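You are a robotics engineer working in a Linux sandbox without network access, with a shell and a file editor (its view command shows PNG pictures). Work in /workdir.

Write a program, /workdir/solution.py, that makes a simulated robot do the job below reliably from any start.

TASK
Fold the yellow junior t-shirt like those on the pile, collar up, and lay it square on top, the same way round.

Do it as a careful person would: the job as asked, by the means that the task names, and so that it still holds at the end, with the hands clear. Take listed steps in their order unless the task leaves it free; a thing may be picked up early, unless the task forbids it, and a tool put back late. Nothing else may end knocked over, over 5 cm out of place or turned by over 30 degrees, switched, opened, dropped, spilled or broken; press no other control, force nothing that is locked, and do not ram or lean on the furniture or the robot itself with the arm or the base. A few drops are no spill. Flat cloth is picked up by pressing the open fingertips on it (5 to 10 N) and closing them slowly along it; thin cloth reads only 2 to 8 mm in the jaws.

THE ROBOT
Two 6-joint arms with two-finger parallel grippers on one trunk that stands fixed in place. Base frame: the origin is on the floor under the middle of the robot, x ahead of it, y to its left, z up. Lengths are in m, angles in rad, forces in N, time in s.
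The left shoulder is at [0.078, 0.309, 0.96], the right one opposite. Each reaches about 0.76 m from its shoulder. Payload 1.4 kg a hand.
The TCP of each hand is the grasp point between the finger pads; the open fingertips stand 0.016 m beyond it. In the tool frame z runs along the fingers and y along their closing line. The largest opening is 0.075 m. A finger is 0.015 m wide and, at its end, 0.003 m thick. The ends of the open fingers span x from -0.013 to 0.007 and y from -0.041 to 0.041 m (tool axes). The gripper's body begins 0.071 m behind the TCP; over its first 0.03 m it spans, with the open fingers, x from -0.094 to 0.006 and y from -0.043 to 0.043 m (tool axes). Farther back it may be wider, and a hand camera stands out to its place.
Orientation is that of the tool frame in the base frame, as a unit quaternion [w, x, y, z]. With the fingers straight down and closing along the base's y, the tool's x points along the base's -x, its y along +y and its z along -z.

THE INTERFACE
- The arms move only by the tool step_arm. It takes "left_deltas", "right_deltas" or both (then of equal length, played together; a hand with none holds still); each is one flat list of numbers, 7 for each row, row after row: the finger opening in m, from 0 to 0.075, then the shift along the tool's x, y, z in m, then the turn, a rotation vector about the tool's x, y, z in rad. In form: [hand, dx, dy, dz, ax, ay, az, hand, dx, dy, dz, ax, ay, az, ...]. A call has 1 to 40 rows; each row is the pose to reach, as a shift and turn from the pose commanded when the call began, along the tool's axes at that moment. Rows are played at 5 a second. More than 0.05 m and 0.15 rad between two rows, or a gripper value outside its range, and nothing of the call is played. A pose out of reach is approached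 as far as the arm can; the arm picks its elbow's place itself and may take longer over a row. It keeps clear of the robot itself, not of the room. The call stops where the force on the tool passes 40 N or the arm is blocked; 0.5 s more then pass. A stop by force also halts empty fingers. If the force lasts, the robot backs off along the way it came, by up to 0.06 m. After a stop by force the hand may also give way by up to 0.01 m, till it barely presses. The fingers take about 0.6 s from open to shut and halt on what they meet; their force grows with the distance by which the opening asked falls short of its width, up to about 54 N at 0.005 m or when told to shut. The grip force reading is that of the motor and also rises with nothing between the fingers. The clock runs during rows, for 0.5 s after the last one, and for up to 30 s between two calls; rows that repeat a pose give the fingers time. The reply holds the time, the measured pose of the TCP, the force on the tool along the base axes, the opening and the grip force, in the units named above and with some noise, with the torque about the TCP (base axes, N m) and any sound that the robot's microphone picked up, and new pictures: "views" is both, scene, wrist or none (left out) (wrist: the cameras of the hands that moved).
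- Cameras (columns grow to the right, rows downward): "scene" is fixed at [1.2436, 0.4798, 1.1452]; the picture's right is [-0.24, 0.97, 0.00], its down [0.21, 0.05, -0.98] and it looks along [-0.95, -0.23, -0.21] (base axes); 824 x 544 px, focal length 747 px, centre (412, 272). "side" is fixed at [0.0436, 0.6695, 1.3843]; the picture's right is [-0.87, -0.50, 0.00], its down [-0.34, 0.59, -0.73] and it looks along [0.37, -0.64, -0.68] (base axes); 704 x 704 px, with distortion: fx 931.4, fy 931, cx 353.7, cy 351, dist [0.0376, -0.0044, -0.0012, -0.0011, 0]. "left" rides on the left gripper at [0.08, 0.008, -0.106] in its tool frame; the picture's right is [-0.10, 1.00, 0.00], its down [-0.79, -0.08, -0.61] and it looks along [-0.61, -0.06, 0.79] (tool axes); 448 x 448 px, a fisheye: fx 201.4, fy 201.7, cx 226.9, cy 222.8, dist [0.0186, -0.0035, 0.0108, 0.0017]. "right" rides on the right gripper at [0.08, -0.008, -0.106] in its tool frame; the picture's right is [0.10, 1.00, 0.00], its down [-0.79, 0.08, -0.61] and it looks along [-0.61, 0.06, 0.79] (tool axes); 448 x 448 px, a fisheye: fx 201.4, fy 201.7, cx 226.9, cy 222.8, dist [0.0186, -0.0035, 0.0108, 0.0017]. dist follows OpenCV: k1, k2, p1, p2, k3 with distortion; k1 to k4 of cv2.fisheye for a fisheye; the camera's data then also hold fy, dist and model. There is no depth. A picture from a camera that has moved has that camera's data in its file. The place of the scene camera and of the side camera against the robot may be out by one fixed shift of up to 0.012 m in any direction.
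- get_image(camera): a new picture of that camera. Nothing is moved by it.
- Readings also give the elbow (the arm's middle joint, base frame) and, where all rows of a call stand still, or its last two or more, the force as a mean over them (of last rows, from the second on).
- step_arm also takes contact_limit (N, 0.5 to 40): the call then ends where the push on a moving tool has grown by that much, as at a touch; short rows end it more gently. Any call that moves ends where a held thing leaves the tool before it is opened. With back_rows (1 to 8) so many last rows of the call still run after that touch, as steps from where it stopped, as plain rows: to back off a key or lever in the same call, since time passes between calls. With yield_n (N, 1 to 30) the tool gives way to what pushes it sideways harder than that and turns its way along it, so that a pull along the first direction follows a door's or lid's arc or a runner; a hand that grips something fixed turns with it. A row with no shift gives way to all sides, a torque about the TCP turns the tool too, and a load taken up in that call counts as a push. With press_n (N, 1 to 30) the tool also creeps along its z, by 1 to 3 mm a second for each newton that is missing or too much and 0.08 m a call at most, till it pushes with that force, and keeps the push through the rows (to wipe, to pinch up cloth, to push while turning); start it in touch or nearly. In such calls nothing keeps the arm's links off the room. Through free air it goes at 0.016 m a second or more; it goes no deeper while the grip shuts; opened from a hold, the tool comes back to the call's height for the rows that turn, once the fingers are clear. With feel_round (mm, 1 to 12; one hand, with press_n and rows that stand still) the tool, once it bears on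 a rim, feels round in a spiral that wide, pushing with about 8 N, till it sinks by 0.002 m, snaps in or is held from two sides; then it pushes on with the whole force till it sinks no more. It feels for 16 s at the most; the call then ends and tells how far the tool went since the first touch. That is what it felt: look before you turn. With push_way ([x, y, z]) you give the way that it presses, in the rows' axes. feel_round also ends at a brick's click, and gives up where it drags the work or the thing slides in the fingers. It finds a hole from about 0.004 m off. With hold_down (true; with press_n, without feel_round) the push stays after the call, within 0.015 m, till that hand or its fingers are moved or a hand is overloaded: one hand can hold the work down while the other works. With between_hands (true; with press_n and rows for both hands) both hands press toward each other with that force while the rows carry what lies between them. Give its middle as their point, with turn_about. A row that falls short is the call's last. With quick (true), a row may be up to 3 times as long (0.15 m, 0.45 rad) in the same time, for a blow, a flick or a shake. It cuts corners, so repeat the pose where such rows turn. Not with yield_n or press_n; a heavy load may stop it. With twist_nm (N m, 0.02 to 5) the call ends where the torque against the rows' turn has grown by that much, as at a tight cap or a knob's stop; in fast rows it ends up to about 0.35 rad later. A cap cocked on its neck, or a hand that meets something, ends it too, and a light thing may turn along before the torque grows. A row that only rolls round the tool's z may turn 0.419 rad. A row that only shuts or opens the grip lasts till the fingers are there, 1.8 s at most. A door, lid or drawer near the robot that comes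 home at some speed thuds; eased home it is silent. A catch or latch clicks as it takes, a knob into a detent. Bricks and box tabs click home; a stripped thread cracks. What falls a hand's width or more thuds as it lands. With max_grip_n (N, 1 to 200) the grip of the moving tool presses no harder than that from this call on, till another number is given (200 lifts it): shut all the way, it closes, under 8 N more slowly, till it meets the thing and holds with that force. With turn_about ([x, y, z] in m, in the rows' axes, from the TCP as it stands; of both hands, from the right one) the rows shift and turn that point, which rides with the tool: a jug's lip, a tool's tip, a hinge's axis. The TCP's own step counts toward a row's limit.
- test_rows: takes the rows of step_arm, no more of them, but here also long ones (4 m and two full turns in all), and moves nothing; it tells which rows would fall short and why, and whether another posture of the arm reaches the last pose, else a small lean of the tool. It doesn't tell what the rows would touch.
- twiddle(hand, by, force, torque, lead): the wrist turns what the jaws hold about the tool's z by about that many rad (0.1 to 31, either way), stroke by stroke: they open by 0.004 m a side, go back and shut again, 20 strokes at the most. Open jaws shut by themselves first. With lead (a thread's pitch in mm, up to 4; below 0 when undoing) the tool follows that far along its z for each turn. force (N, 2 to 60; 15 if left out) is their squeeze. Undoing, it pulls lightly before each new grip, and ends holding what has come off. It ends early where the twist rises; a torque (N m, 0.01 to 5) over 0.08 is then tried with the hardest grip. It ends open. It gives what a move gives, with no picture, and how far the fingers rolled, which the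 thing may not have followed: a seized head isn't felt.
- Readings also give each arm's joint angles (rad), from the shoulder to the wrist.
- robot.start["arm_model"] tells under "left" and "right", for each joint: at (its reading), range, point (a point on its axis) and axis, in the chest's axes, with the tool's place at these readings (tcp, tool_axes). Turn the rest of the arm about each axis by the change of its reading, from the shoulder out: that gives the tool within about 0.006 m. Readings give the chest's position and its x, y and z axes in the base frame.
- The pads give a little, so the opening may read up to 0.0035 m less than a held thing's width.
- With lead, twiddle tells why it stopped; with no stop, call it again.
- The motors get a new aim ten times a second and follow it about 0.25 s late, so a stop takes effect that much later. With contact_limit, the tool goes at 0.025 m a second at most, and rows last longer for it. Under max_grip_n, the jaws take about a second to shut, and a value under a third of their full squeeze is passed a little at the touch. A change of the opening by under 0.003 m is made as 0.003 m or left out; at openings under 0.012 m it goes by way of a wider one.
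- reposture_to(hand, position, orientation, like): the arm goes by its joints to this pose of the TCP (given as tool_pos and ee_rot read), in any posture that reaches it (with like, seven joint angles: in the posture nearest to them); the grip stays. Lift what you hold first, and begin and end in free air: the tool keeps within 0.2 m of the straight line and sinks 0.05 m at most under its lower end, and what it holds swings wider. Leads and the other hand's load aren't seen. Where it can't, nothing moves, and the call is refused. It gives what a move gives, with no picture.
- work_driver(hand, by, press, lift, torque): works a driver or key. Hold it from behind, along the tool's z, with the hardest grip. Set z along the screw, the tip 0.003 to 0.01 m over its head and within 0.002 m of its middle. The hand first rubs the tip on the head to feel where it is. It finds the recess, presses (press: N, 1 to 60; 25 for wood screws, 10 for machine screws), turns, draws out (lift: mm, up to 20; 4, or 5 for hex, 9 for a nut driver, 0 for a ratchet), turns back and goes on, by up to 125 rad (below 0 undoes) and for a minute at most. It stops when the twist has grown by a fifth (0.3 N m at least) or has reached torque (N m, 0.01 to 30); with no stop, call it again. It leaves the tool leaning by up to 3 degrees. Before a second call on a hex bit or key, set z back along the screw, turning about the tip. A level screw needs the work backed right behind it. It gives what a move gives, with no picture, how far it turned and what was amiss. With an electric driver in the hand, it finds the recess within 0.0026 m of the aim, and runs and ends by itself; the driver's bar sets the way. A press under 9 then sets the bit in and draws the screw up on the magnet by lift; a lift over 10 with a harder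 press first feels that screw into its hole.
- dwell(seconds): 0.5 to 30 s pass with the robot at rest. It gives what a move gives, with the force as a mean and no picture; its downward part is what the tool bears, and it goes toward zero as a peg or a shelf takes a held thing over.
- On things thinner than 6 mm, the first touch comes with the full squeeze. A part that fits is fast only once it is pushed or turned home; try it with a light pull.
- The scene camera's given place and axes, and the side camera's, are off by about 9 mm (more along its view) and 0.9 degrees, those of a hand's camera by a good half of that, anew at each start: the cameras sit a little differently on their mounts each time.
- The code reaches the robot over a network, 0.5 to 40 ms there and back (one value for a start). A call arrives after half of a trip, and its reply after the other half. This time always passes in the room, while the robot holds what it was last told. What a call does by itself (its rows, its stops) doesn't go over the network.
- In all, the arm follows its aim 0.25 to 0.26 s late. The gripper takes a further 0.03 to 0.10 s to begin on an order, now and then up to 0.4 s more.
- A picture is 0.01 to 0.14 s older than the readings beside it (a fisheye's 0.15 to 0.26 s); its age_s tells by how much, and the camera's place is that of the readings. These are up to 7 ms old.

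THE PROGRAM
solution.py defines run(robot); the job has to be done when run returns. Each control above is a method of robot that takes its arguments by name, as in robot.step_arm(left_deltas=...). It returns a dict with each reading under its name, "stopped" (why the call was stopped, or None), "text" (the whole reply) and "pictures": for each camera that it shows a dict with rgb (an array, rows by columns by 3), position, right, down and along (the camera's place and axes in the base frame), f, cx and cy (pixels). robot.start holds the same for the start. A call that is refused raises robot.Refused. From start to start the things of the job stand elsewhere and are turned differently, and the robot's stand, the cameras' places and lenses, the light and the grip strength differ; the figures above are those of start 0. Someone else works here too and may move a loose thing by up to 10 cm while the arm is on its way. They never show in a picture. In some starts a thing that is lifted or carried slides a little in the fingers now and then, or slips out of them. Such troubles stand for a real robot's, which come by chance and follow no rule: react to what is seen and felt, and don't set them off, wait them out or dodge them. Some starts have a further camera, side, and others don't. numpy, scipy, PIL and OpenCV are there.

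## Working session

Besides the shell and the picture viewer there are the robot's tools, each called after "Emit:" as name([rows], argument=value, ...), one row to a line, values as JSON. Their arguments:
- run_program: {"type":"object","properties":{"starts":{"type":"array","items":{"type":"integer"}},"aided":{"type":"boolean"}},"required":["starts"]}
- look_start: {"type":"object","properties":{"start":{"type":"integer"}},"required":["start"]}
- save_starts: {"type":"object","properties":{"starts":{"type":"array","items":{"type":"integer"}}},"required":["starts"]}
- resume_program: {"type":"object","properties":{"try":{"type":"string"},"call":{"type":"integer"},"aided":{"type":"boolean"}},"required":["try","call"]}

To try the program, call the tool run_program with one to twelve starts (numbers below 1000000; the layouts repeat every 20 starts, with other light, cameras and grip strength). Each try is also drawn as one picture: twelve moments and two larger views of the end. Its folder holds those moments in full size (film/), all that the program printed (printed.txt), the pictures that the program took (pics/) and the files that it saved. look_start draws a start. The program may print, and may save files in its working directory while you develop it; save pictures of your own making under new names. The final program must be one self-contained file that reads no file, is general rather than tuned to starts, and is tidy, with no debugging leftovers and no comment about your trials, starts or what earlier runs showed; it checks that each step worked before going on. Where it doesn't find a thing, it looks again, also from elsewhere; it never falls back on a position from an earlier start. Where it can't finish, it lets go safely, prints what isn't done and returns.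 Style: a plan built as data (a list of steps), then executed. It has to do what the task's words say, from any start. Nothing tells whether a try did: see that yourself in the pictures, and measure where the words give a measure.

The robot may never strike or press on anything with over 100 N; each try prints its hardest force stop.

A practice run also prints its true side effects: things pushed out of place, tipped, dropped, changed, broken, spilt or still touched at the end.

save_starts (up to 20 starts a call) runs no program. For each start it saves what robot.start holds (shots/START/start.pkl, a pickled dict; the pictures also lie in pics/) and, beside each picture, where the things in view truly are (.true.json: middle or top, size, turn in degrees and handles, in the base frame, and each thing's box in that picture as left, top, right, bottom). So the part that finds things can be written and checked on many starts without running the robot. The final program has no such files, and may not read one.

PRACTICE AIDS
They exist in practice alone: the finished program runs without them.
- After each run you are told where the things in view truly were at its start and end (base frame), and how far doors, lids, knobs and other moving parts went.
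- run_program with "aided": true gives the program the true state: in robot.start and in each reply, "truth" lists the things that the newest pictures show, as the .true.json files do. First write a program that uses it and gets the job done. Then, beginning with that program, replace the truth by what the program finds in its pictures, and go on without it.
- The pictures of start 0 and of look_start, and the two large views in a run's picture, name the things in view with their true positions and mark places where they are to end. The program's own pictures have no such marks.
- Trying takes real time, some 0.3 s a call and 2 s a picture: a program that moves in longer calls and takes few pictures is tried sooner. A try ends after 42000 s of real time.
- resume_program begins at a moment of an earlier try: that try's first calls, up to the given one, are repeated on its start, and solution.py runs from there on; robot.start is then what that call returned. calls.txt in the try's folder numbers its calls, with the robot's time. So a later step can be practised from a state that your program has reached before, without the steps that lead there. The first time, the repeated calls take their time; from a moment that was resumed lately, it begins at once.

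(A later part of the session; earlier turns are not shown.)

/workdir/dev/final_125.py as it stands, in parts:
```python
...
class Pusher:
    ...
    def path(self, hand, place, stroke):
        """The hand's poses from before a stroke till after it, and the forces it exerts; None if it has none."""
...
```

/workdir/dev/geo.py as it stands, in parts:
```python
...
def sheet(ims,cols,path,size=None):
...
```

View /workdir/v/s.png

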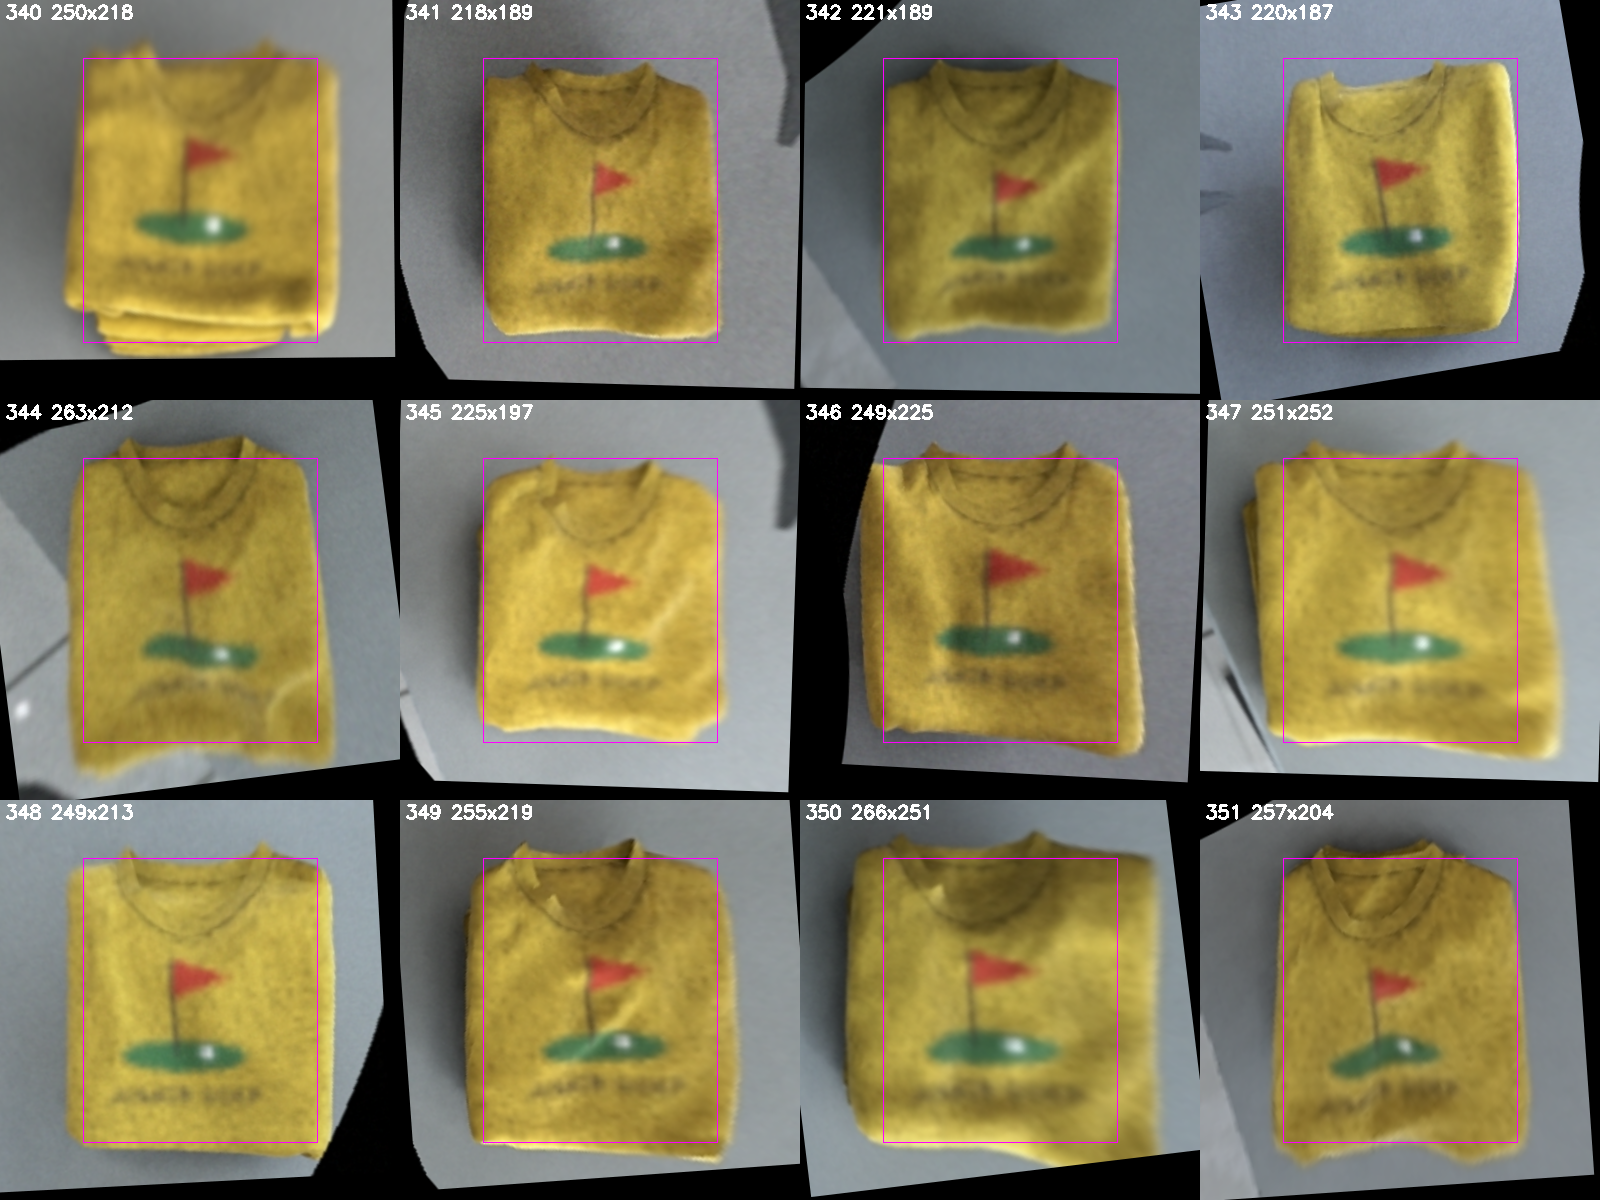

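```bash
cd /workdir/runs; grep -n -i -B8 -A4 "blocked" 125_start343/calls.txt | cut -c1-260; cat 125_start343/printed.txt | head; head -3 125_start343/calls.txt | cut -c1-300; cd ../dev; sed -n 1,200p ../src/d_find.py | grep -n "def prints" -A48
```

```text
Could not make room to fold it: a move ended early (stopped in row 6 (right hand): the arm was blocked; the commanded pose is now the measured one)
The shirt lies folded on the pile.
1 2.0 s step_arm
2 5.7 s step_arm
3 9.2 s step_arm
79:def prints(views, z, near, within):
80-    """Every sight of the shirts' print near a spot, taken to lie on the level z."""
81-    found = []
82-    for view in views:
83-        green = ndimage.binary_fill_holes(ndimage.binary_closing(view.green))
84-        greens = list(blobs(view, green, z, 0.0011, 0.0035))
85-        for flag in blobs(view, view.red, z, 0.0002, 0.0016):
86-            point = view.ground(flag, z)
87-            found += [Print(view, flag, spot) for spot in greens
88-                      if 0.046 < length(point - view.ground(spot, z)) < 0.07 and length(point - at(near, z)) < within]
89-    return found
90-
91-
92-def place_of(sights, z):
93-    """Where a folded shirt lies, from sights of its print; near sights count most."""
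94-    flags, greens = (np.array([sight.view.ground(sight[part], z) for sight in sights]) for part in (1, 2))
95-    weights = np.linalg.norm(flags - [sight.view.position for sight in sights], axis=1) ** -4.0
96-    flag, green = (np.average(points, axis=0, weights=weights) for points in (flags, greens))
97-    heading = bearing(flag - green) - bearing(FLAG - GREEN)
98-    return Place(at(flag - turn(2, heading) @ FLAG, 0), wrap(heading))
99-
100-
101-def agreeing(sights, z):
102-    """The largest group of sights that show the print at one place."""
103-    flags = np.array([sight.view.ground(sight.flag, z) for sight in sights]).reshape(-1, 3)
104-    close = np.linalg.norm(flags[:, None] - flags, axis=-1) < 0.045
105-    return [sight for sight, member in zip(sights, max(close, key=sum, default=[])) if member]
106-
107-
108-def relief(views, plot):
109-    """The height of the cloth on the pile: for each cell, the level on which the views' shading agrees best."""
110-    levels = PILE_TOP + np.arange(-0.016, 0.07, 0.002)
111-    shades = [np.log(view.rgb[..., :2].mean(-1) + 8) for view in views]
112-    scores = []
113-    for z in levels:
114-        points, patterns = plot.points + z * UP, []
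115-        for view, shade in zip(views, shades):
116-            pattern = view.sample(shade, points)
117-            pattern -= ndimage.gaussian_filter(pattern, 2)
118-            patterns.append(view.sample(view.yellow, points) * pattern / np.sqrt(ndimage.gaussian_filter(pattern ** 2, 2) + 1e-5))
119-        scores.append(np.sum(patterns, 0) ** 2 - np.sum(np.square(patterns), 0))
120-    scores = ndimage.gaussian_filter(np.array(scores), (0.8, 2.5, 2.5))
121-    heights = np.where(scores.max(0) > 1.4, levels[scores.argmax(0)], levels[0])
122-    return ndimage.grey_opening(ndimage.median_filter(heights, 7), footprint=disc(4))
123-
124-
125-def bulges(views, pile):
126-    """The spots where the shirt on the pile stands up, the highest first."""
127-    plot = Plot(pile.middle, 0.17, 0.002)
```

```bash
cd /workdir; cat src/e_push.py
```

```text
# ---------------------------------------------------------------- sliding the pile

# A fingertip pushes on a face (0: toward the collar, then on round to the left), so far to the left
# of the pile's point of balance, over that distance.
Stroke = namedtuple("Stroke", "face side distance")
Obstacle = namedtuple("Obstacle", "outline margin cost")  # the cost is for each metre by which the pile comes too near
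BALANCE = -0.008  # that point, from the pile's middle toward the collar
DEPTHS, SIDES_OF_FACE = HALF[[0, 1, 0, 1]] + [BALANCE, 0, -BALANCE, 0], np.array([0.054, 0.064, 0.054, 0.064])
GYRATION = 0.0061  # square of the radius at which the table's friction acts on the pile


def pushed(place, stroke, share=1.0):
    """Where a stroke, or a share of it, leaves the pile."""
    distance = share * stroke.distance
    swing = -distance * stroke.side / GYRATION
    way, heading = place.heading + stroke.face * np.pi / 2 + swing / 2, place.heading + swing
    chord = (distance * np.sinc(swing / 2 / np.pi))[..., None] * unit(way)
    return Place(place.middle + chord + BALANCE * (unit(place.heading) - unit(heading)), heading)


def contact(place, stroke):
    """Where the fingertip is when it touches the pile, and which way it pushes."""
    way = place.heading + stroke.face * np.pi / 2
    offset = stroke.side[..., None] * unit(way + np.pi / 2) - DEPTHS[stroke.face][..., None] * unit(way)
    return place.middle + BALANCE * unit(place.heading) + offset, way


def misplacement(place, goal):
    return length(place.middle - goal.middle), abs(wrap(place.heading - goal.heading))


class Pusher:
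    """Plans strokes on the pile's lowest shirt that take the pile to a goal."""

    # Without and with the folded shirt riding on it: the pile's top, the force that slides it, how near its goal it
    # should end, and how near to the arm's base and how far from it it can be pushed, by the angle between push and arm.
    ANGLES = rad([0, 30, 60, 90, 120, 150, 180])
    BARE = PILE_TOP + 0.003, 1.5, 0.03, [0.33, 0.25, 0.21, 0, 0, 0, 0], [0.715, 0.72, 0.685, 0.645, 0.56, 0.48, 0.41]
    LADEN = PILE_TOP + 0.04, 1.9, 0.022, [0.38, 0.3, 0.24, 0, 0, 0, 0], [0.715, 0.715, 0.67, 0.6, 0.5, 0.43, 0.38]
    ACROSS = unit(rad([[24], [-24]]))  # an arm that reaches across the robot stays ahead of a line with this normal
    CELL, CELLS = np.array([0.02, 0.02, rad(10)]), np.array([27, 75, 29])  # the grid of places: x, y, turn from the goal
    CORNER = np.array([0.24, -0.74, rad(-140)])
    HOPELESS, DRAGGING = 8.0, 2.0  # costs: of a pile that no strokes take to the goal, and of dragging it there instead
    # The corners of the closed fingertips, and the rest of the hand: fingers, body, rail, camera and wrist.
    FINGERTIPS = np.column_stack(combinations([-0.005, 0.01], [-0.004, 0.004], [0.0]))
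    HAND = np.array([(x, side * y, -z) for side in (-1, 1) for x, y, z in [
        *((x, y, z) for y, z in ((0.01, 0.02), (0.019, 0.04), (0.031, 0.055), (0.032, 0.08)) for x in (0.01, -0.005 - z)),
        (0.01, 0.043, 0.087), (-0.091, 0.043, 0.087), (-0.037, 0.068, 0.116), (-0.105, 0, 0.116),
        (0.075, 0.02, 0.1), (0.105, 0.02, 0.125), (-0.041, 0.04, 0.18)]])

    def __init__(self, arms, table, goal, load, obstacle=None, outward=False):
        """Work out, for a grid of places, the cost of getting to the goal from each, or outward from it to each."""
        self.arms, self.table, self.goal, self.obstacle = arms, table, goal, obstacle
        self.top, self.force, self.tolerance, *self.reach = load
        self.failed = []  # where strokes began that came to grief
        self.visited = []  # where the pile has been
        self.corner = goal.middle - self.CELL * np.round((goal.middle - self.CORNER) / self.CELL)  # one cell is the goal
        grid = self.corner + self.CELL * np.column_stack(combinations(*map(range, self.CELLS)))
        places = Place(grid * [1, 1, 0], goal.heading + grid[:, 2])
        usable = np.nonzero(table.depth(places.middle) > 0.08)[0]
        moves = []
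        for stroke in map(Stroke._make, zip(*self.strokes(7, [0.02, 0.04, 0.065, 0.095]))):
            costs = self.cost(pushed(select(places, usable), stroke, -1.0 * outward), stroke).min(0)
            starts = usable[np.isfinite(costs)]
            moves.append((starts.astype(np.int32), costs[np.isfinite(costs)].astype(np.float32),
                          self.cells(pushed(select(places, starts), stroke, -1.0 if outward else 1.0))))
        values = self.untidiness(places)
        for _ in range(14):
            self.values = ndimage.gaussian_filter(values.reshape(self.CELLS), 0.4)
            for starts, costs, ends in moves:
                values[starts] = np.minimum(values[starts], costs + self.lookup(ends))

    def strokes(self, sides, distances):
        """Strokes that keep well away from the pile's corners."""
        face, side, distance = combinations(np.arange(4), np.linspace(-1, 1, sides), distances)
        strokes = Stroke(face, side * SIDES_OF_FACE[face], distance)
        return select(strokes, abs(pushed(Place(0, 0), strokes).heading) < 0.85)

    def cells(self, places):
        grid = np.column_stack([places.middle[:, :2], wrap(places.heading - self.goal.heading)])
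        return ((grid - self.corner) / self.CELL).T.astype(np.float32)

    def lookup(self, cells):
        return ndimage.map_coordinates(self.values, cells, order=1, cval=self.HOPELESS)

    def untidiness(self, place):
        """The cost of leaving the pile at a place."""
        away, askew = misplacement(place, self.goal)
        error = (away ** 2 + (0.12 * askew) ** 2) / self.tolerance ** 2
        return np.minimum(0.2 * error + 0.1 * error ** 2, self.HOPELESS)

    def remaining(self, places):
        """The cost of getting to the goal from each place."""
        return np.minimum(self.untidiness(places), self.lookup(self.cells(places)))

    def or_dragged(self, places):
        """The same, or that of dragging the pile where that is less."""
        return np.minimum(self.remaining(places), self.DRAGGING + 3 * misplacement(places, self.goal)[0])

    def cost(self, place, stroke):
        """The cost of strokes for each hand."""
        margins, trespass = 1.0, 0.0
        for share in (0, 1):
            now = pushed(place, stroke, share)
            tip, way = contact(now, stroke)
            offsets = tip - [[at(self.arms[hand].base, 0)] for hand in HANDS]
            angles = abs(wrap(way - bearing(offsets)))
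            near, far = (np.interp(angles, self.ANGLES, limits) for limits in self.reach)
            for margin in (self.table.depth(now.middle) - 0.08, self.table.depth(tip - 0.03 * unit(way)),
                           tip[:, 0] - 0.245 - 0.11 * np.maximum(0, np.cos(way)), length(offsets) - near,
                           far - length(offsets), (offsets * self.ACROSS).sum(-1)):
                margins = np.minimum(margins, margin)
            if self.obstacle:
                points = np.concatenate([pile_points(now), (tip - 0.03 * unit(way))[:, None]], 1)
                trespass += self.obstacle.cost * np.maximum(0, self.obstacle.outline.depth(points).max(1) + self.obstacle.margin)
        return np.where(margins < 0, np.inf,
                        0.13 + 10 * stroke.distance ** 2 + 6 * np.maximum(0, 0.02 - margins) + trespass)

    def drag_goal(self, place, reluctance):
        """Where the pile is best drawn in to before it is pushed; that is where it is if strokes alone do better."""
        shifts = 0.02 * np.column_stack(combinations(np.arange(-9, 10), np.arange(-6, 7), [0]))
        shifts = shifts[shifts @ unit(bearing(-place.middle)) >= 0.7 * length(shifts)]
        places = Place(place.middle + shifts, np.full(len(shifts), place.heading))
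        return places.middle[np.argmin(self.remaining(places) + reluctance * shifts.any(1) + 3 * length(shifts))]

    def next_stroke(self, place):
        """The best stroke, with the hand for it and its path; None if the pile is best left where it is."""
        strokes = self.strokes(19, np.arange(0.018, 0.1, 0.011))
        ends = pushed(place, strokes)
        totals = self.cost(place, strokes) + self.remaining(ends)
        for away, askew in (misplacement(ends, earlier) for earlier in self.visited):
            totals += 0.25 * np.exp(-(away / 0.035) ** 2 - (askew / 0.3) ** 2)
        self.visited.append(place)
        for tip in self.failed:
            totals += length(contact(place, strokes)[0] - tip) < 0.04
        for side, index in zip(*np.unravel_index(np.argsort(totals, axis=None)[:150], totals.shape)):
            if totals[side, index] < self.untidiness(place):
                hand, stroke = HANDS[side], select(strokes, index)
                path = self.path(hand, place, stroke)
                if path:
                    return stroke, hand, path
        return None

    def postures(self, hand, tip, way, stroke):
        """Postures, with their costs, in which the closed fingers meet the pile steeply, and at its lowest shirt first."""
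        arm = self.arms[hand]
        yaw, tilt, lean = combinations(rad(np.arange(-110, 111, 10)), rad([8, 14, 21, 28, 35, 43]), rad(np.arange(-50, 51, 10)))
        frames = spin(-tilt[:, None] * unit(way + np.pi / 2)) @ downward(bearing(tip - arm.base) + yaw, lean, way + np.pi / 2)
        ends, body = (points @ frames.transpose(0, 2, 1) for points in (self.FINGERTIPS, self.HAND))
        leading = ends[np.arange(len(ends)), (ends @ unit(way)).argmax(1)]
        lowest = ends[..., 2].min(1)
        q, _ = solved = arm.solve(tip - np.column_stack([leading[:, :2], lowest]), frames)
        freedom = np.minimum(arm.freedom(*solved, arm.pose(q).tip, frames), 2.8 - q[:, 2])
        heights = body[..., 2] - lowest[:, None]
        behind = np.minimum(*((leading[:, None] - body) @ unit(way + error) for error in (-0.1, 0.1)))
        beside = abs(stroke.side + (body - leading[:, None]) @ unit(way + np.pi / 2)) - HALF[1 - stroke.face % 2] - 0.02
        clearance = np.minimum(np.max([TABLE + heights - self.top - 0.01, behind - 0.05 * heights, beside], 0),
                               heights - 0.006 + 0.1 * self.HAND[:, 2]).min(1)
        wedge = (behind / heights)[:, self.HAND[:, 2] == -0.02].min(1)
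        fault = 40 * np.maximum(0, 0.08 - freedom) + 300 * np.maximum(0, -clearance)
        return q, fault + 0.2 * (1 + frames[:, 2, 2]) + 0.6 * np.maximum(0, wedge - 0.15) + 40 * (leading[:, 2] - lowest)

    def path(self, hand, place, stroke):
        """The hand's poses from before a stroke till after it, and the forces it exerts; None if it has none."""
        tips, ways = contact(pushed(place, stroke, np.array([0, 0, 0.25, 0.5, 0.75, 1, 1])), stroke)
        ahead, loaded = np.array([[-0.025, 0, 0.003, 0.003, 0.003, 0.003, -0.02], [0, 0.3, 1, 1, 1, 1, 0]])
        layers = []
        for tip, way in zip(tips + ahead[:, None] * unit(ways) + TABLE * UP, ways):
            q, cost = self.postures(hand, tip, way, stroke)
            q, cost = q[cost < 1], cost[cost < 1]
            if not len(q):
                return None
            totals = cost[None] + (layers[-1][2][:, None] + ((q - layers[-1][0][:, None]) ** 2).sum(-1) if layers else 0)
            layers.append((q, totals.argmin(0), totals.min(0)))
        choice, path = layers[-1][2].argmin(), []
        for q, came_from, _ in layers[::-1]:
            path.insert(0, q[choice])
            choice = came_from[choice]
        if abs(np.diff(path, axis=0)).max() < 0.9:
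            return self.arms[hand].pose(np.array(path)), self.force * loaded[:, None] * unit(ways)
        return None
```

```bash
cd /workdir/runs; ls 125_start343; grep -v "step_arm$" 125_start343/calls.txt | head; ls 125_start343/pics | grep png | tr '\n' ' '; echo; grep -l "blocked" */log.txt | tail -20; for f in $(grep -l "was blocked" 09[5-9]*/log.txt 1*/log.txt); do echo $f; grep -B6 -A2 -m1 "was blocked" $f | cut -c1-230; done
```

```text
calls.txt
film
film.png
pics
printed.txt
solution.py
90 217.8 s reposture_to
000_left.png 000_right.png 000_scene.png 000_side.png 001_left.png 001_right.png 002_left.png 002_right.png 004_left.png 004_right.png 005_left.png 005_right.png 007_left.png 007_right.png 008_left.png 008_right.png 010_left.png 010_right.png 011_left.png 011_right.png 013_left.png 013_right.png 015_left.png 015_right.png 017_left.png 017_right.png 036_left.png 036_right.png 038_left.png 038_right.png 055_left.png 055_right.png 057_left.png 057_right.png 058_left.png 058_right.png 077_left.png 077_right.png 096_left.png 096_right.png 116_left.png 116_right.png 117_left.png 117_right.png 118_left.png 118_right.png 120_left.png 120_right.png 133_left.png 133_right.png 134_left.png 134_right.png 135_left.png 135_right.png 136_left.png 136_right.png 138_left.png 138_right.png 150_left.png 150_right.png 151_left.png 151_right.png 169_left.png 169_right.png 170_left.png 170_right.png 175_left.png 175_right.png 176_left.png 176_right.png 177_left.png 177_right.png 192_left.png 192_right.png 207_left.png 207_right.png 222_left.png 222_right.png 237_left.png 237_right.png 252_left.png 252_right.png 
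015_start16/log.txt
037_start16/log.txt
085_start44/log.txt
090_start26/log.txt
090_start6/log.txt
093_start6/log.txt
095_start110/log.txt
095_start110/log.txt
  [51] step_arm t=146.0 real=1 rows=2 stop=None l:[0.364, -0.205, 0.779] F[3, -4, -2] g0.0019
  [52] step_arm t=147.3 real=1 rows=4 stop=None l:[0.358, -0.232, 0.782] F[-6, 8, 2] g0.0019
  [53] step_arm t=148.4 real=2 rows=3 stop=None l:[0.342, -0.257, 0.785] F[-3, 4, 0] g0.0019
  [54] step_arm t=149.3 real=2 rows=2 stop=None l:[0.334, -0.278, 0.785] F[-5, 10, 2] g0.0019
  [55] step_arm t=150.5 real=3 rows=3 stop=None l:[0.325, -0.305, 0.787] F[1, 0, 0] g0.0019
  [56] step_arm t=151.8 real=3 rows=3 stop=None l:[0.323, -0.327, 0.789] F[-5, 11, 2] g0.0019
  [57] step_arm t=153.6 real=2 rows=4 stop=stopped in row 4 (left hand): the arm was blocked (hand on something outside); the commanded pose is now the measured one l:[0.314, -0.308, 0.783] F[0, 1, 0] g0.0019
>> SETBACK Setback('a move ended early (stopped in row 4 (left hand): the arm was blocked (hand on something outside); the commanded pose is now the measured one)')
  [59] step_arm t=155.5 real=1 rows=7 stop=None l:[0.312, -0.3, 0.923] F[1, 0, -3] g0.0019 r:[0.355, -0.426, 0.993] F[-1, 0, -2] g0.0163
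```

View /workdir/runs/125_start343/film.png

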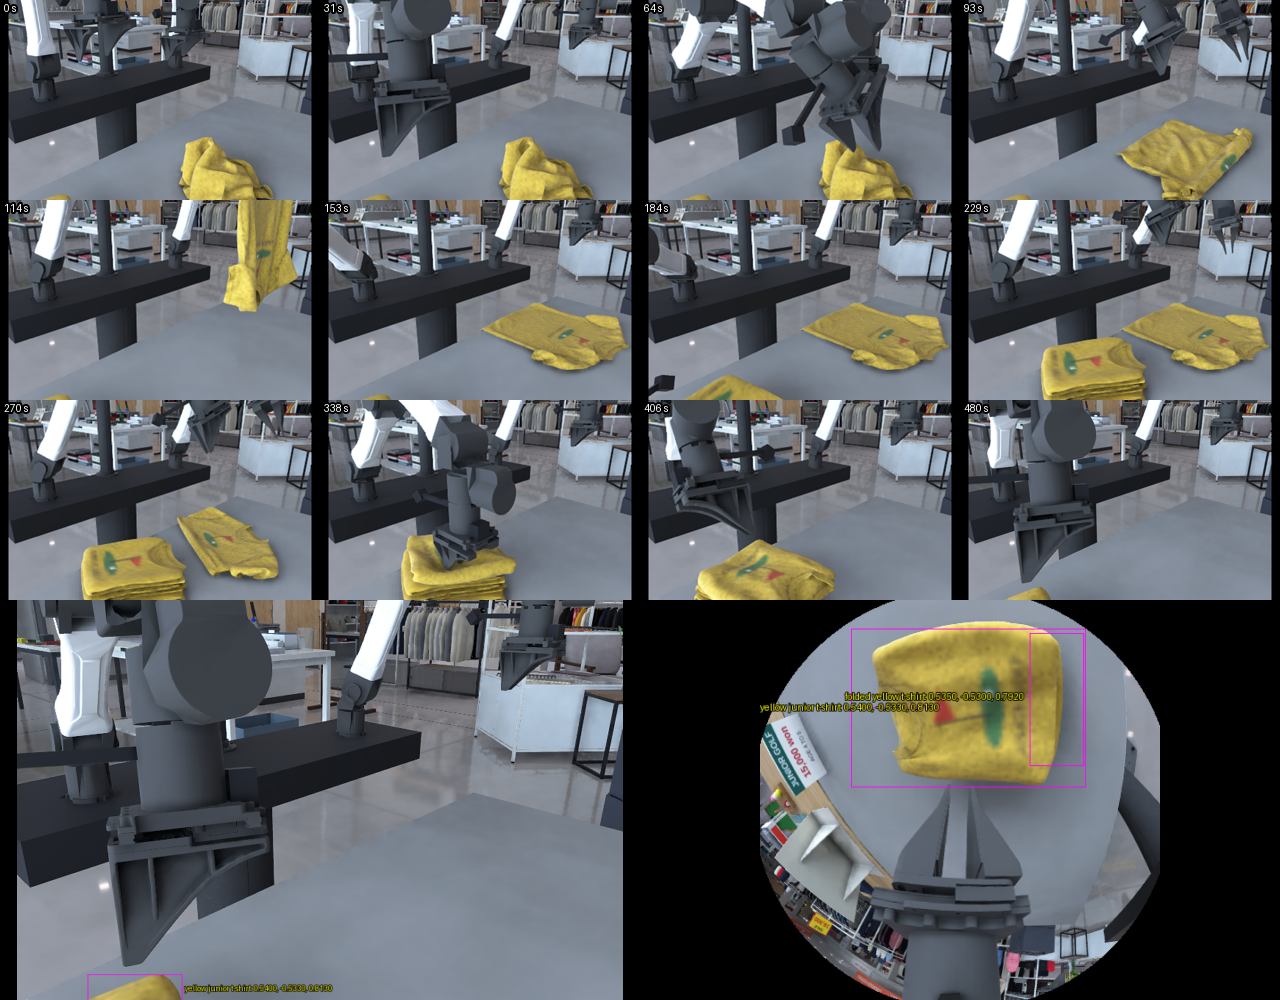

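```bash
cd /workdir; sed -n 60,95p runs/125_start343/calls.txt | tr '\n' ';'; cat > solution.py <<'EOF'
import sys; sys.path.insert(0,'/workdir/dev')
import numpy as np, pickle
def run(robot):
    s=robot.start
    print(s.get('text'))
    for k,v in s.items():
        if k not in('pictures','arm_model','text'): print(k,v)
    pickle.dump({k:v for k,v in s.items() if k!='pictures'},open('start.pkl','wb'))
    for c in ('scene','side','left','right'):
        try: robot.get_image(camera=c)
        except Exception as e: print(e)
EOF
```

```text
60 181.1 s step_arm;61 182.2 s step_arm;62 182.9 s step_arm;63 183.6 s step_arm;64 184.3 s step_arm;65 185.1 s step_arm;66 186.2 s step_arm;67 187.6 s step_arm;68 189.3 s step_arm;69 190.5 s step_arm;70 191.5 s step_arm;71 192.6 s step_arm;72 193.9 s step_arm;73 195.9 s step_arm;74 197.8 s step_arm;75 200.0 s step_arm;76 201.9 s step_arm;77 203.0 s step_arm;78 203.8 s step_arm;79 204.5 s step_arm;80 205.2 s step_arm;81 205.9 s step_arm;82 207.1 s step_arm;83 208.5 s step_arm;84 210.1 s step_arm;85 211.2 s step_arm;86 212.3 s step_arm;87 213.4 s step_arm;88 214.7 s step_arm;89 217.1 s step_arm;90 217.8 s reposture_to;91 218.5 s step_arm;92 220.7 s step_arm;93 225.7 s step_arm;94 229.0 s step_arm;95 232.3 s step_arm;
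```

Emit:
resume_program(try="125_start343", call=89, aided=true)

```text
start 343: the program ran to its end; ended at 217 s after 4 calls; force stops 0; side effects: junior pile was pushed out of place; picture: runs/126_start343/film.png
truly, at the start (base frame, m): yellow junior t-shirt middle [0.59, -0.16, 0.77], its own corners (two of the hem, then the upper outer ends) [[0.555, -0.171, 0.742], [0.601, -0.181, 0.742], [0.648, -0.231, 0.741], [0.563, -0.068, 0.741]], the middle of its top edge [0.648, -0.13, 0.741], 21% lying open; folded yellow t-shirt middle [0.514, -0.533, 0.792], turned -102.0 degrees; folded yellow t-shirt middle [0.512, -0.54, 0.771], turned -101.0 degrees
truly, at the end (base frame, m): yellow junior t-shirt middle [0.473, 0.127, 0.742], its own corners (two of the hem, then the upper outer ends) [[0.29, 0.282, 0.705], [0.292, -0.022, 0.692], [0.557, -0.049, 0.741], [0.589, 0.311, 0.742]], the middle of its top edge [0.666, 0.127, 0.742], 83% lying open; folded yellow t-shirt middle [0.435, -0.271, 0.792], turned -29.0 degrees; folded yellow t-shirt middle [0.433, -0.274, 0.771], turned -28.0 degrees; folded yellow t-shirt middle [0.443, -0.274, 0.75], turned -32.0 degrees
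finger_force: 0.0
left_joint angles: [-0.333, 0.318, 0.0, 1.401, 1.37, 1.546, -0.335]
left_elbow: [0.157, 0.3329, 1.2109]
right_tool_pos: [0.5637, -0.3174, 0.9057]
right_ee_rot: [0.083, 0.272, 0.919, 0.274]
right_force: [-6.4, 2.6, -2.4]
right_torque: [-0.01, -0.05, -0.03]
right_opening: 0.0016
right_finger_force: 0.1
right_joint angles: [-0.236, 0.958, 0.0, 0.834, 1.131, 1.028, 0.403]
right_elbow: [0.2893, -0.355, 1.112]
right joints allow a turn about the tool's z of: [1.571, -2.443]
chest position: [0.0001, -0.0001, 0.9601]
chest axes: [[1.0, 0.0, 0.0], [0.0, 1.0, 0.0], [0.0, 0.0, 1.0]]
stops so far: 1
stopped in row 6 (right hand): the arm was blocked; the commanded pose is now the measured one
stopped stopped in row 6 (right hand): the arm was blocked; the commanded pose is now the measured one
clock 217.1
left_tool_pos [0.3637, 0.4158, 0.9917]
left_ee_rot [0.03, 0.001, 1.0, -0.003]
left_force [0.7, -0.2, -0.2]
left_torque [-0.02, 0.02, 0.01]
left_opening 0.0147
left_finger_force 0.0
left_joint angles [-0.333, 0.318, 0.0, 1.401, 1.37, 1.546, -0.335]
left_elbow [0.157, 0.3329, 1.2109]
right_tool_pos [0.5637, -0.3174, 0.9057]
right_ee_rot [0.083, 0.272, 0.919, 0.274]
right_force [-6.4, 2.6, -2.4]
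right_torque [-0.01, -0.05, -0.03]
right_opening 0.0016
right_finger_force 0.1
right_joint angles [-0.236, 0.958, 0.0, 0.834, 1.131, 1.028, 0.403]
right_elbow [0.2893, -0.355, 1.112]
right joints allow a turn about the tool's z of [1.571, -2.443]
chest position [0.0001, -0.0001, 0.9601]
chest axes [[1.0, 0.0, 0.0], [0.0, 1.0, 0.0], [0.0, 0.0, 1.0]]
stops so far 1
stopped in row 6 (right hand) the arm was blocked; the commanded pose is now the measured one
truth [{'name': 'yellow junior t-shirt', 'centre': [0.473, 0.127, 0.742], 'corners': [[0.587, 0.331, 0.759], [0.29, 0.282, 0.705], [0.281, -0.026, 0.703], [0.621, -0.039, 0.748]], 'top_z': 0.771, 'own_corners': [[0.29, 0.282, 0.705], [0.292, -0.022, 0.692], [0.557, -0.049, 0.741], [0.589, 0.311, 0.742]], 'lies_open': 0.83, 'neck': [0.666, 0.127, 0.742]}, {'name': 'folded yellow t-shirt', 'centre': [0.435, -0.271, 0.792], 'size': [0.189, 0.229, 0.021], 'yaw': -29.0, 'tilt': 0, 'foot_top_z': [0.782, 0.802]}, {'name': 'folded yellow t-shirt', 'centre': [0.433, -0.274, 0.771], 'size': [0.189, 0.229, 0.021], 'yaw': -28.0, 'tilt': 0, 'foot_top_z': [0.758, 0.783]}, {'name': 'folded yellow t-shirt', 'centre': [0.443, -0.274, 0.75], 'size': [0.189, 0.229, 0.021], 'yaw': -32.0, 'tilt': 0, 'foot_top_z': [0.738, 0.762]}]
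```

```bash
cd /workdir; cp dev/final_125.py solution.py; ls runs/126_start343/pics; cd dev; rm -f ../v/s.png; python3 - <<'EOF'
import geo,glob,numpy as np
from PIL import Image
ims=[np.array(Image.open(f).convert('RGB')) for f in sorted(glob.glob('/workdir/runs/126_start343/pics/*.png'))[-4:]]
geo.sheet(ims,2,'/workdir/v/s.png',750)
EOF
grep -n -A12 "level 0" ../runs/124_start419/log.txt | head -40 | cut -c1-200
```

```text
115_scene.json
115_scene.png
116_side.json
116_side.png
117_left.json
117_left.png
118_right.json
118_right.png
76:    level 0.0007
77-  [53] step_arm t=179.4 real=1 rows=3 stop=None r:[0.429, -0.606, 0.761] F[-2, 2, -1] g0.0017
78-  [54] step_arm t=180.5 real=1 rows=3 stop=None r:[0.435, -0.583, 0.76] F[4, -7, -1] g0.0017
79-  [55] step_arm t=182.1 real=4 rows=5 stop=None r:[0.472, -0.554, 0.761] F[3, -5, -2] g0.0017
80-  [56] step_arm t=183.4 real=3 rows=4 stop=None r:[0.496, -0.526, 0.763] F[-2, 1, 0] g0.0017
81-  [57] step_arm t=184.5 real=3 rows=3 stop=None r:[0.51, -0.496, 0.76] F[-6, 4, 0] g0.0017
82-  [58] step_arm t=185.7 real=3 rows=3 stop=None r:[0.522, -0.461, 0.761] F[-8, 2, 2] g0.0017
83-  [59] step_arm t=187.0 real=2 rows=4 stop=None r:[0.529, -0.489, 0.763] F[0, 1, 1] g0.0017
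84-    how {'z': [0, -1, -1, 1, -1, 0], 'al': [1, 0, 6, 3, 0, 0], 'lead': 2, 'tilt': 8, 'lean': -10, 'cam': -1, 'end': [526, -459]}
85-  [60] step_arm t=188.9 real=1 rows=7 stop=None r:[0.522, -0.486, 0.91] F[-4, 2, -2] g0.0017
86-   stroke right Stroke(face=np.int64(1), side=np.float64(-0.04977777777777778), distance=np.float64(0.095)) Place(middle=array([ 0.461, -0.372,  0.   ]), heading=np.float64(0.2874729719242455))
87-  [61] step_arm t=190.9 real=3 rows=7 stop=None l:[0.339, 0.414, 0.988] F[-2, -1, -1] g0.0151 r:[0.452, -0.452, 0.931] F[5, -3, 1] g0.0146
88-  pile (0.466 -0.368 21) true (0.466 -0.372 21) (0.465 -0.375 23) (0.472 -0.376 21)
--
122:    level 0.0011
123-  [84] step_arm t=220.7 real=1 rows=2 stop=None r:[0.348, -0.441, 0.758] F[2, -2, -2] g0.0022
124-  [85] step_arm t=221.8 real=1 rows=3 stop=None r:[0.368, -0.422, 0.758] F[2, -4, -2] g0.0022
125-  [86] step_arm t=222.9 real=3 rows=3 stop=None r:[0.382, -0.404, 0.762] F[1, -2, 0] g0.0022
126-  [87] step_arm t=223.9 real=2 rows=2 stop=None r:[0.388, -0.391, 0.761] F[-3, 0, 2] g0.0022
127-  [88] step_arm t=224.8 real=2 rows=2 stop=None r:[0.393, -0.376, 0.761] F[-1, -1, 0] g0.0022
128-  [89] step_arm t=225.7 real=2 rows=2 stop=None r:[0.399, -0.361, 0.76] F[-3, 0, 1] g0.0022
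129-  [90] step_arm t=226.9 real=1 rows=3 stop=None r:[0.398, -0.39, 0.759] F[-2, 2, 2] g0.0022
130-    how {'z': [-1, -1, 2, 1, 1, 0], 'al': [0, 0, 2, 1, 1, 0], 'lead': 2, 'tilt': 8, 'lean': 0, 'cam': -1, 'end': [399, -361]}
131-  [91] step_arm t=228.8 real=1 rows=7 stop=None r:[0.394, -0.387, 0.909] F[0, 0, -1] g0.0022
132-   stroke right Stroke(face=np.int64(0), side=np.float64(-0.012000000000000005), distance=np.float64(0.062)) Place(middle=array([ 0.432, -0.244,  0.   ]), heading=np.float64(1.2320692250736))
133-  [92] step_arm t=231.6 real=3 rows=11 stop=None l:[0.339, 0.415, 0.988] F[-1, 0, 0] g0.0151 r:[0.484, -0.301, 0.936] F[-5, 0, -2] g0.0151
134-  pile (0.426 -0.236 69) true (0.429 -0.240 69) (0.429 -0.242 70) (0.432 -0.241 70)
--
224:    level 0.0072
225-  [148] step_arm t=398.8 real=1 rows=2 stop=None r:[0.332, -0.123, 0.763] F[2, 4, -3] g0.0031
226-  [149] step_arm t=400.0 real=10 rows=3 stop=None r:[0.358, -0.132, 0.764] F[-1, 1, -1] g0.0031
227-  [150] step_arm t=401.6 real=30 rows=5 stop=None r:[0.399, -0.141, 0.766] F[-1, 0, -1] g0.0031
228-  [151] step_arm t=402.9 real=22 rows=4 stop=None r:[0.43, -0.145, 0.766] F[-3, -1, 1] g0.0031
229-  [152] step_arm t=404.2 real=18 rows=4 stop=None r:[0.469, -0.15, 0.765] F[-5, -2, 1] g0.0031
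230-  [153] step_arm t=405.4 real=15 rows=3 stop=None r:[0.499, -0.169, 0.765] F[-6, -2, 2] g0.0031
231-  [154] step_arm t=406.7 real=6 rows=4 stop=None r:[0.489, -0.136, 0.767] F[1, 0, 0] g0.0031
232-    how {'z': [0, 0, 1, 1, -1, -1], 'al': [0, 2, 6, 2, 1, 1], 'lead': 4, 'tilt': 14, 'lean': 0, 'cam': -5, 'end': [492, -178]}
233-  [155] step_arm t=408.6 real=1 rows=7 stop=None r:[0.482, -0.143, 0.906] F[0, 0, -3] g0.0031
234-   stroke right Stroke(face=np.int64(3), side=np.float64(0.064), distance=np.float64(0.073)) Place(middle=array([ 0.484, -0.292,  0.   ]), heading=np.float64(0.42454639571535513))
235-  [156] step_arm t=415.6 real=5 rows=32 stop=None l:[0.343, 0.414, 0.984] F[2, 1, 1] g0.0154 r:[0.465, -0.368, 0.93] F[4, -1, 1] g0.0151
```

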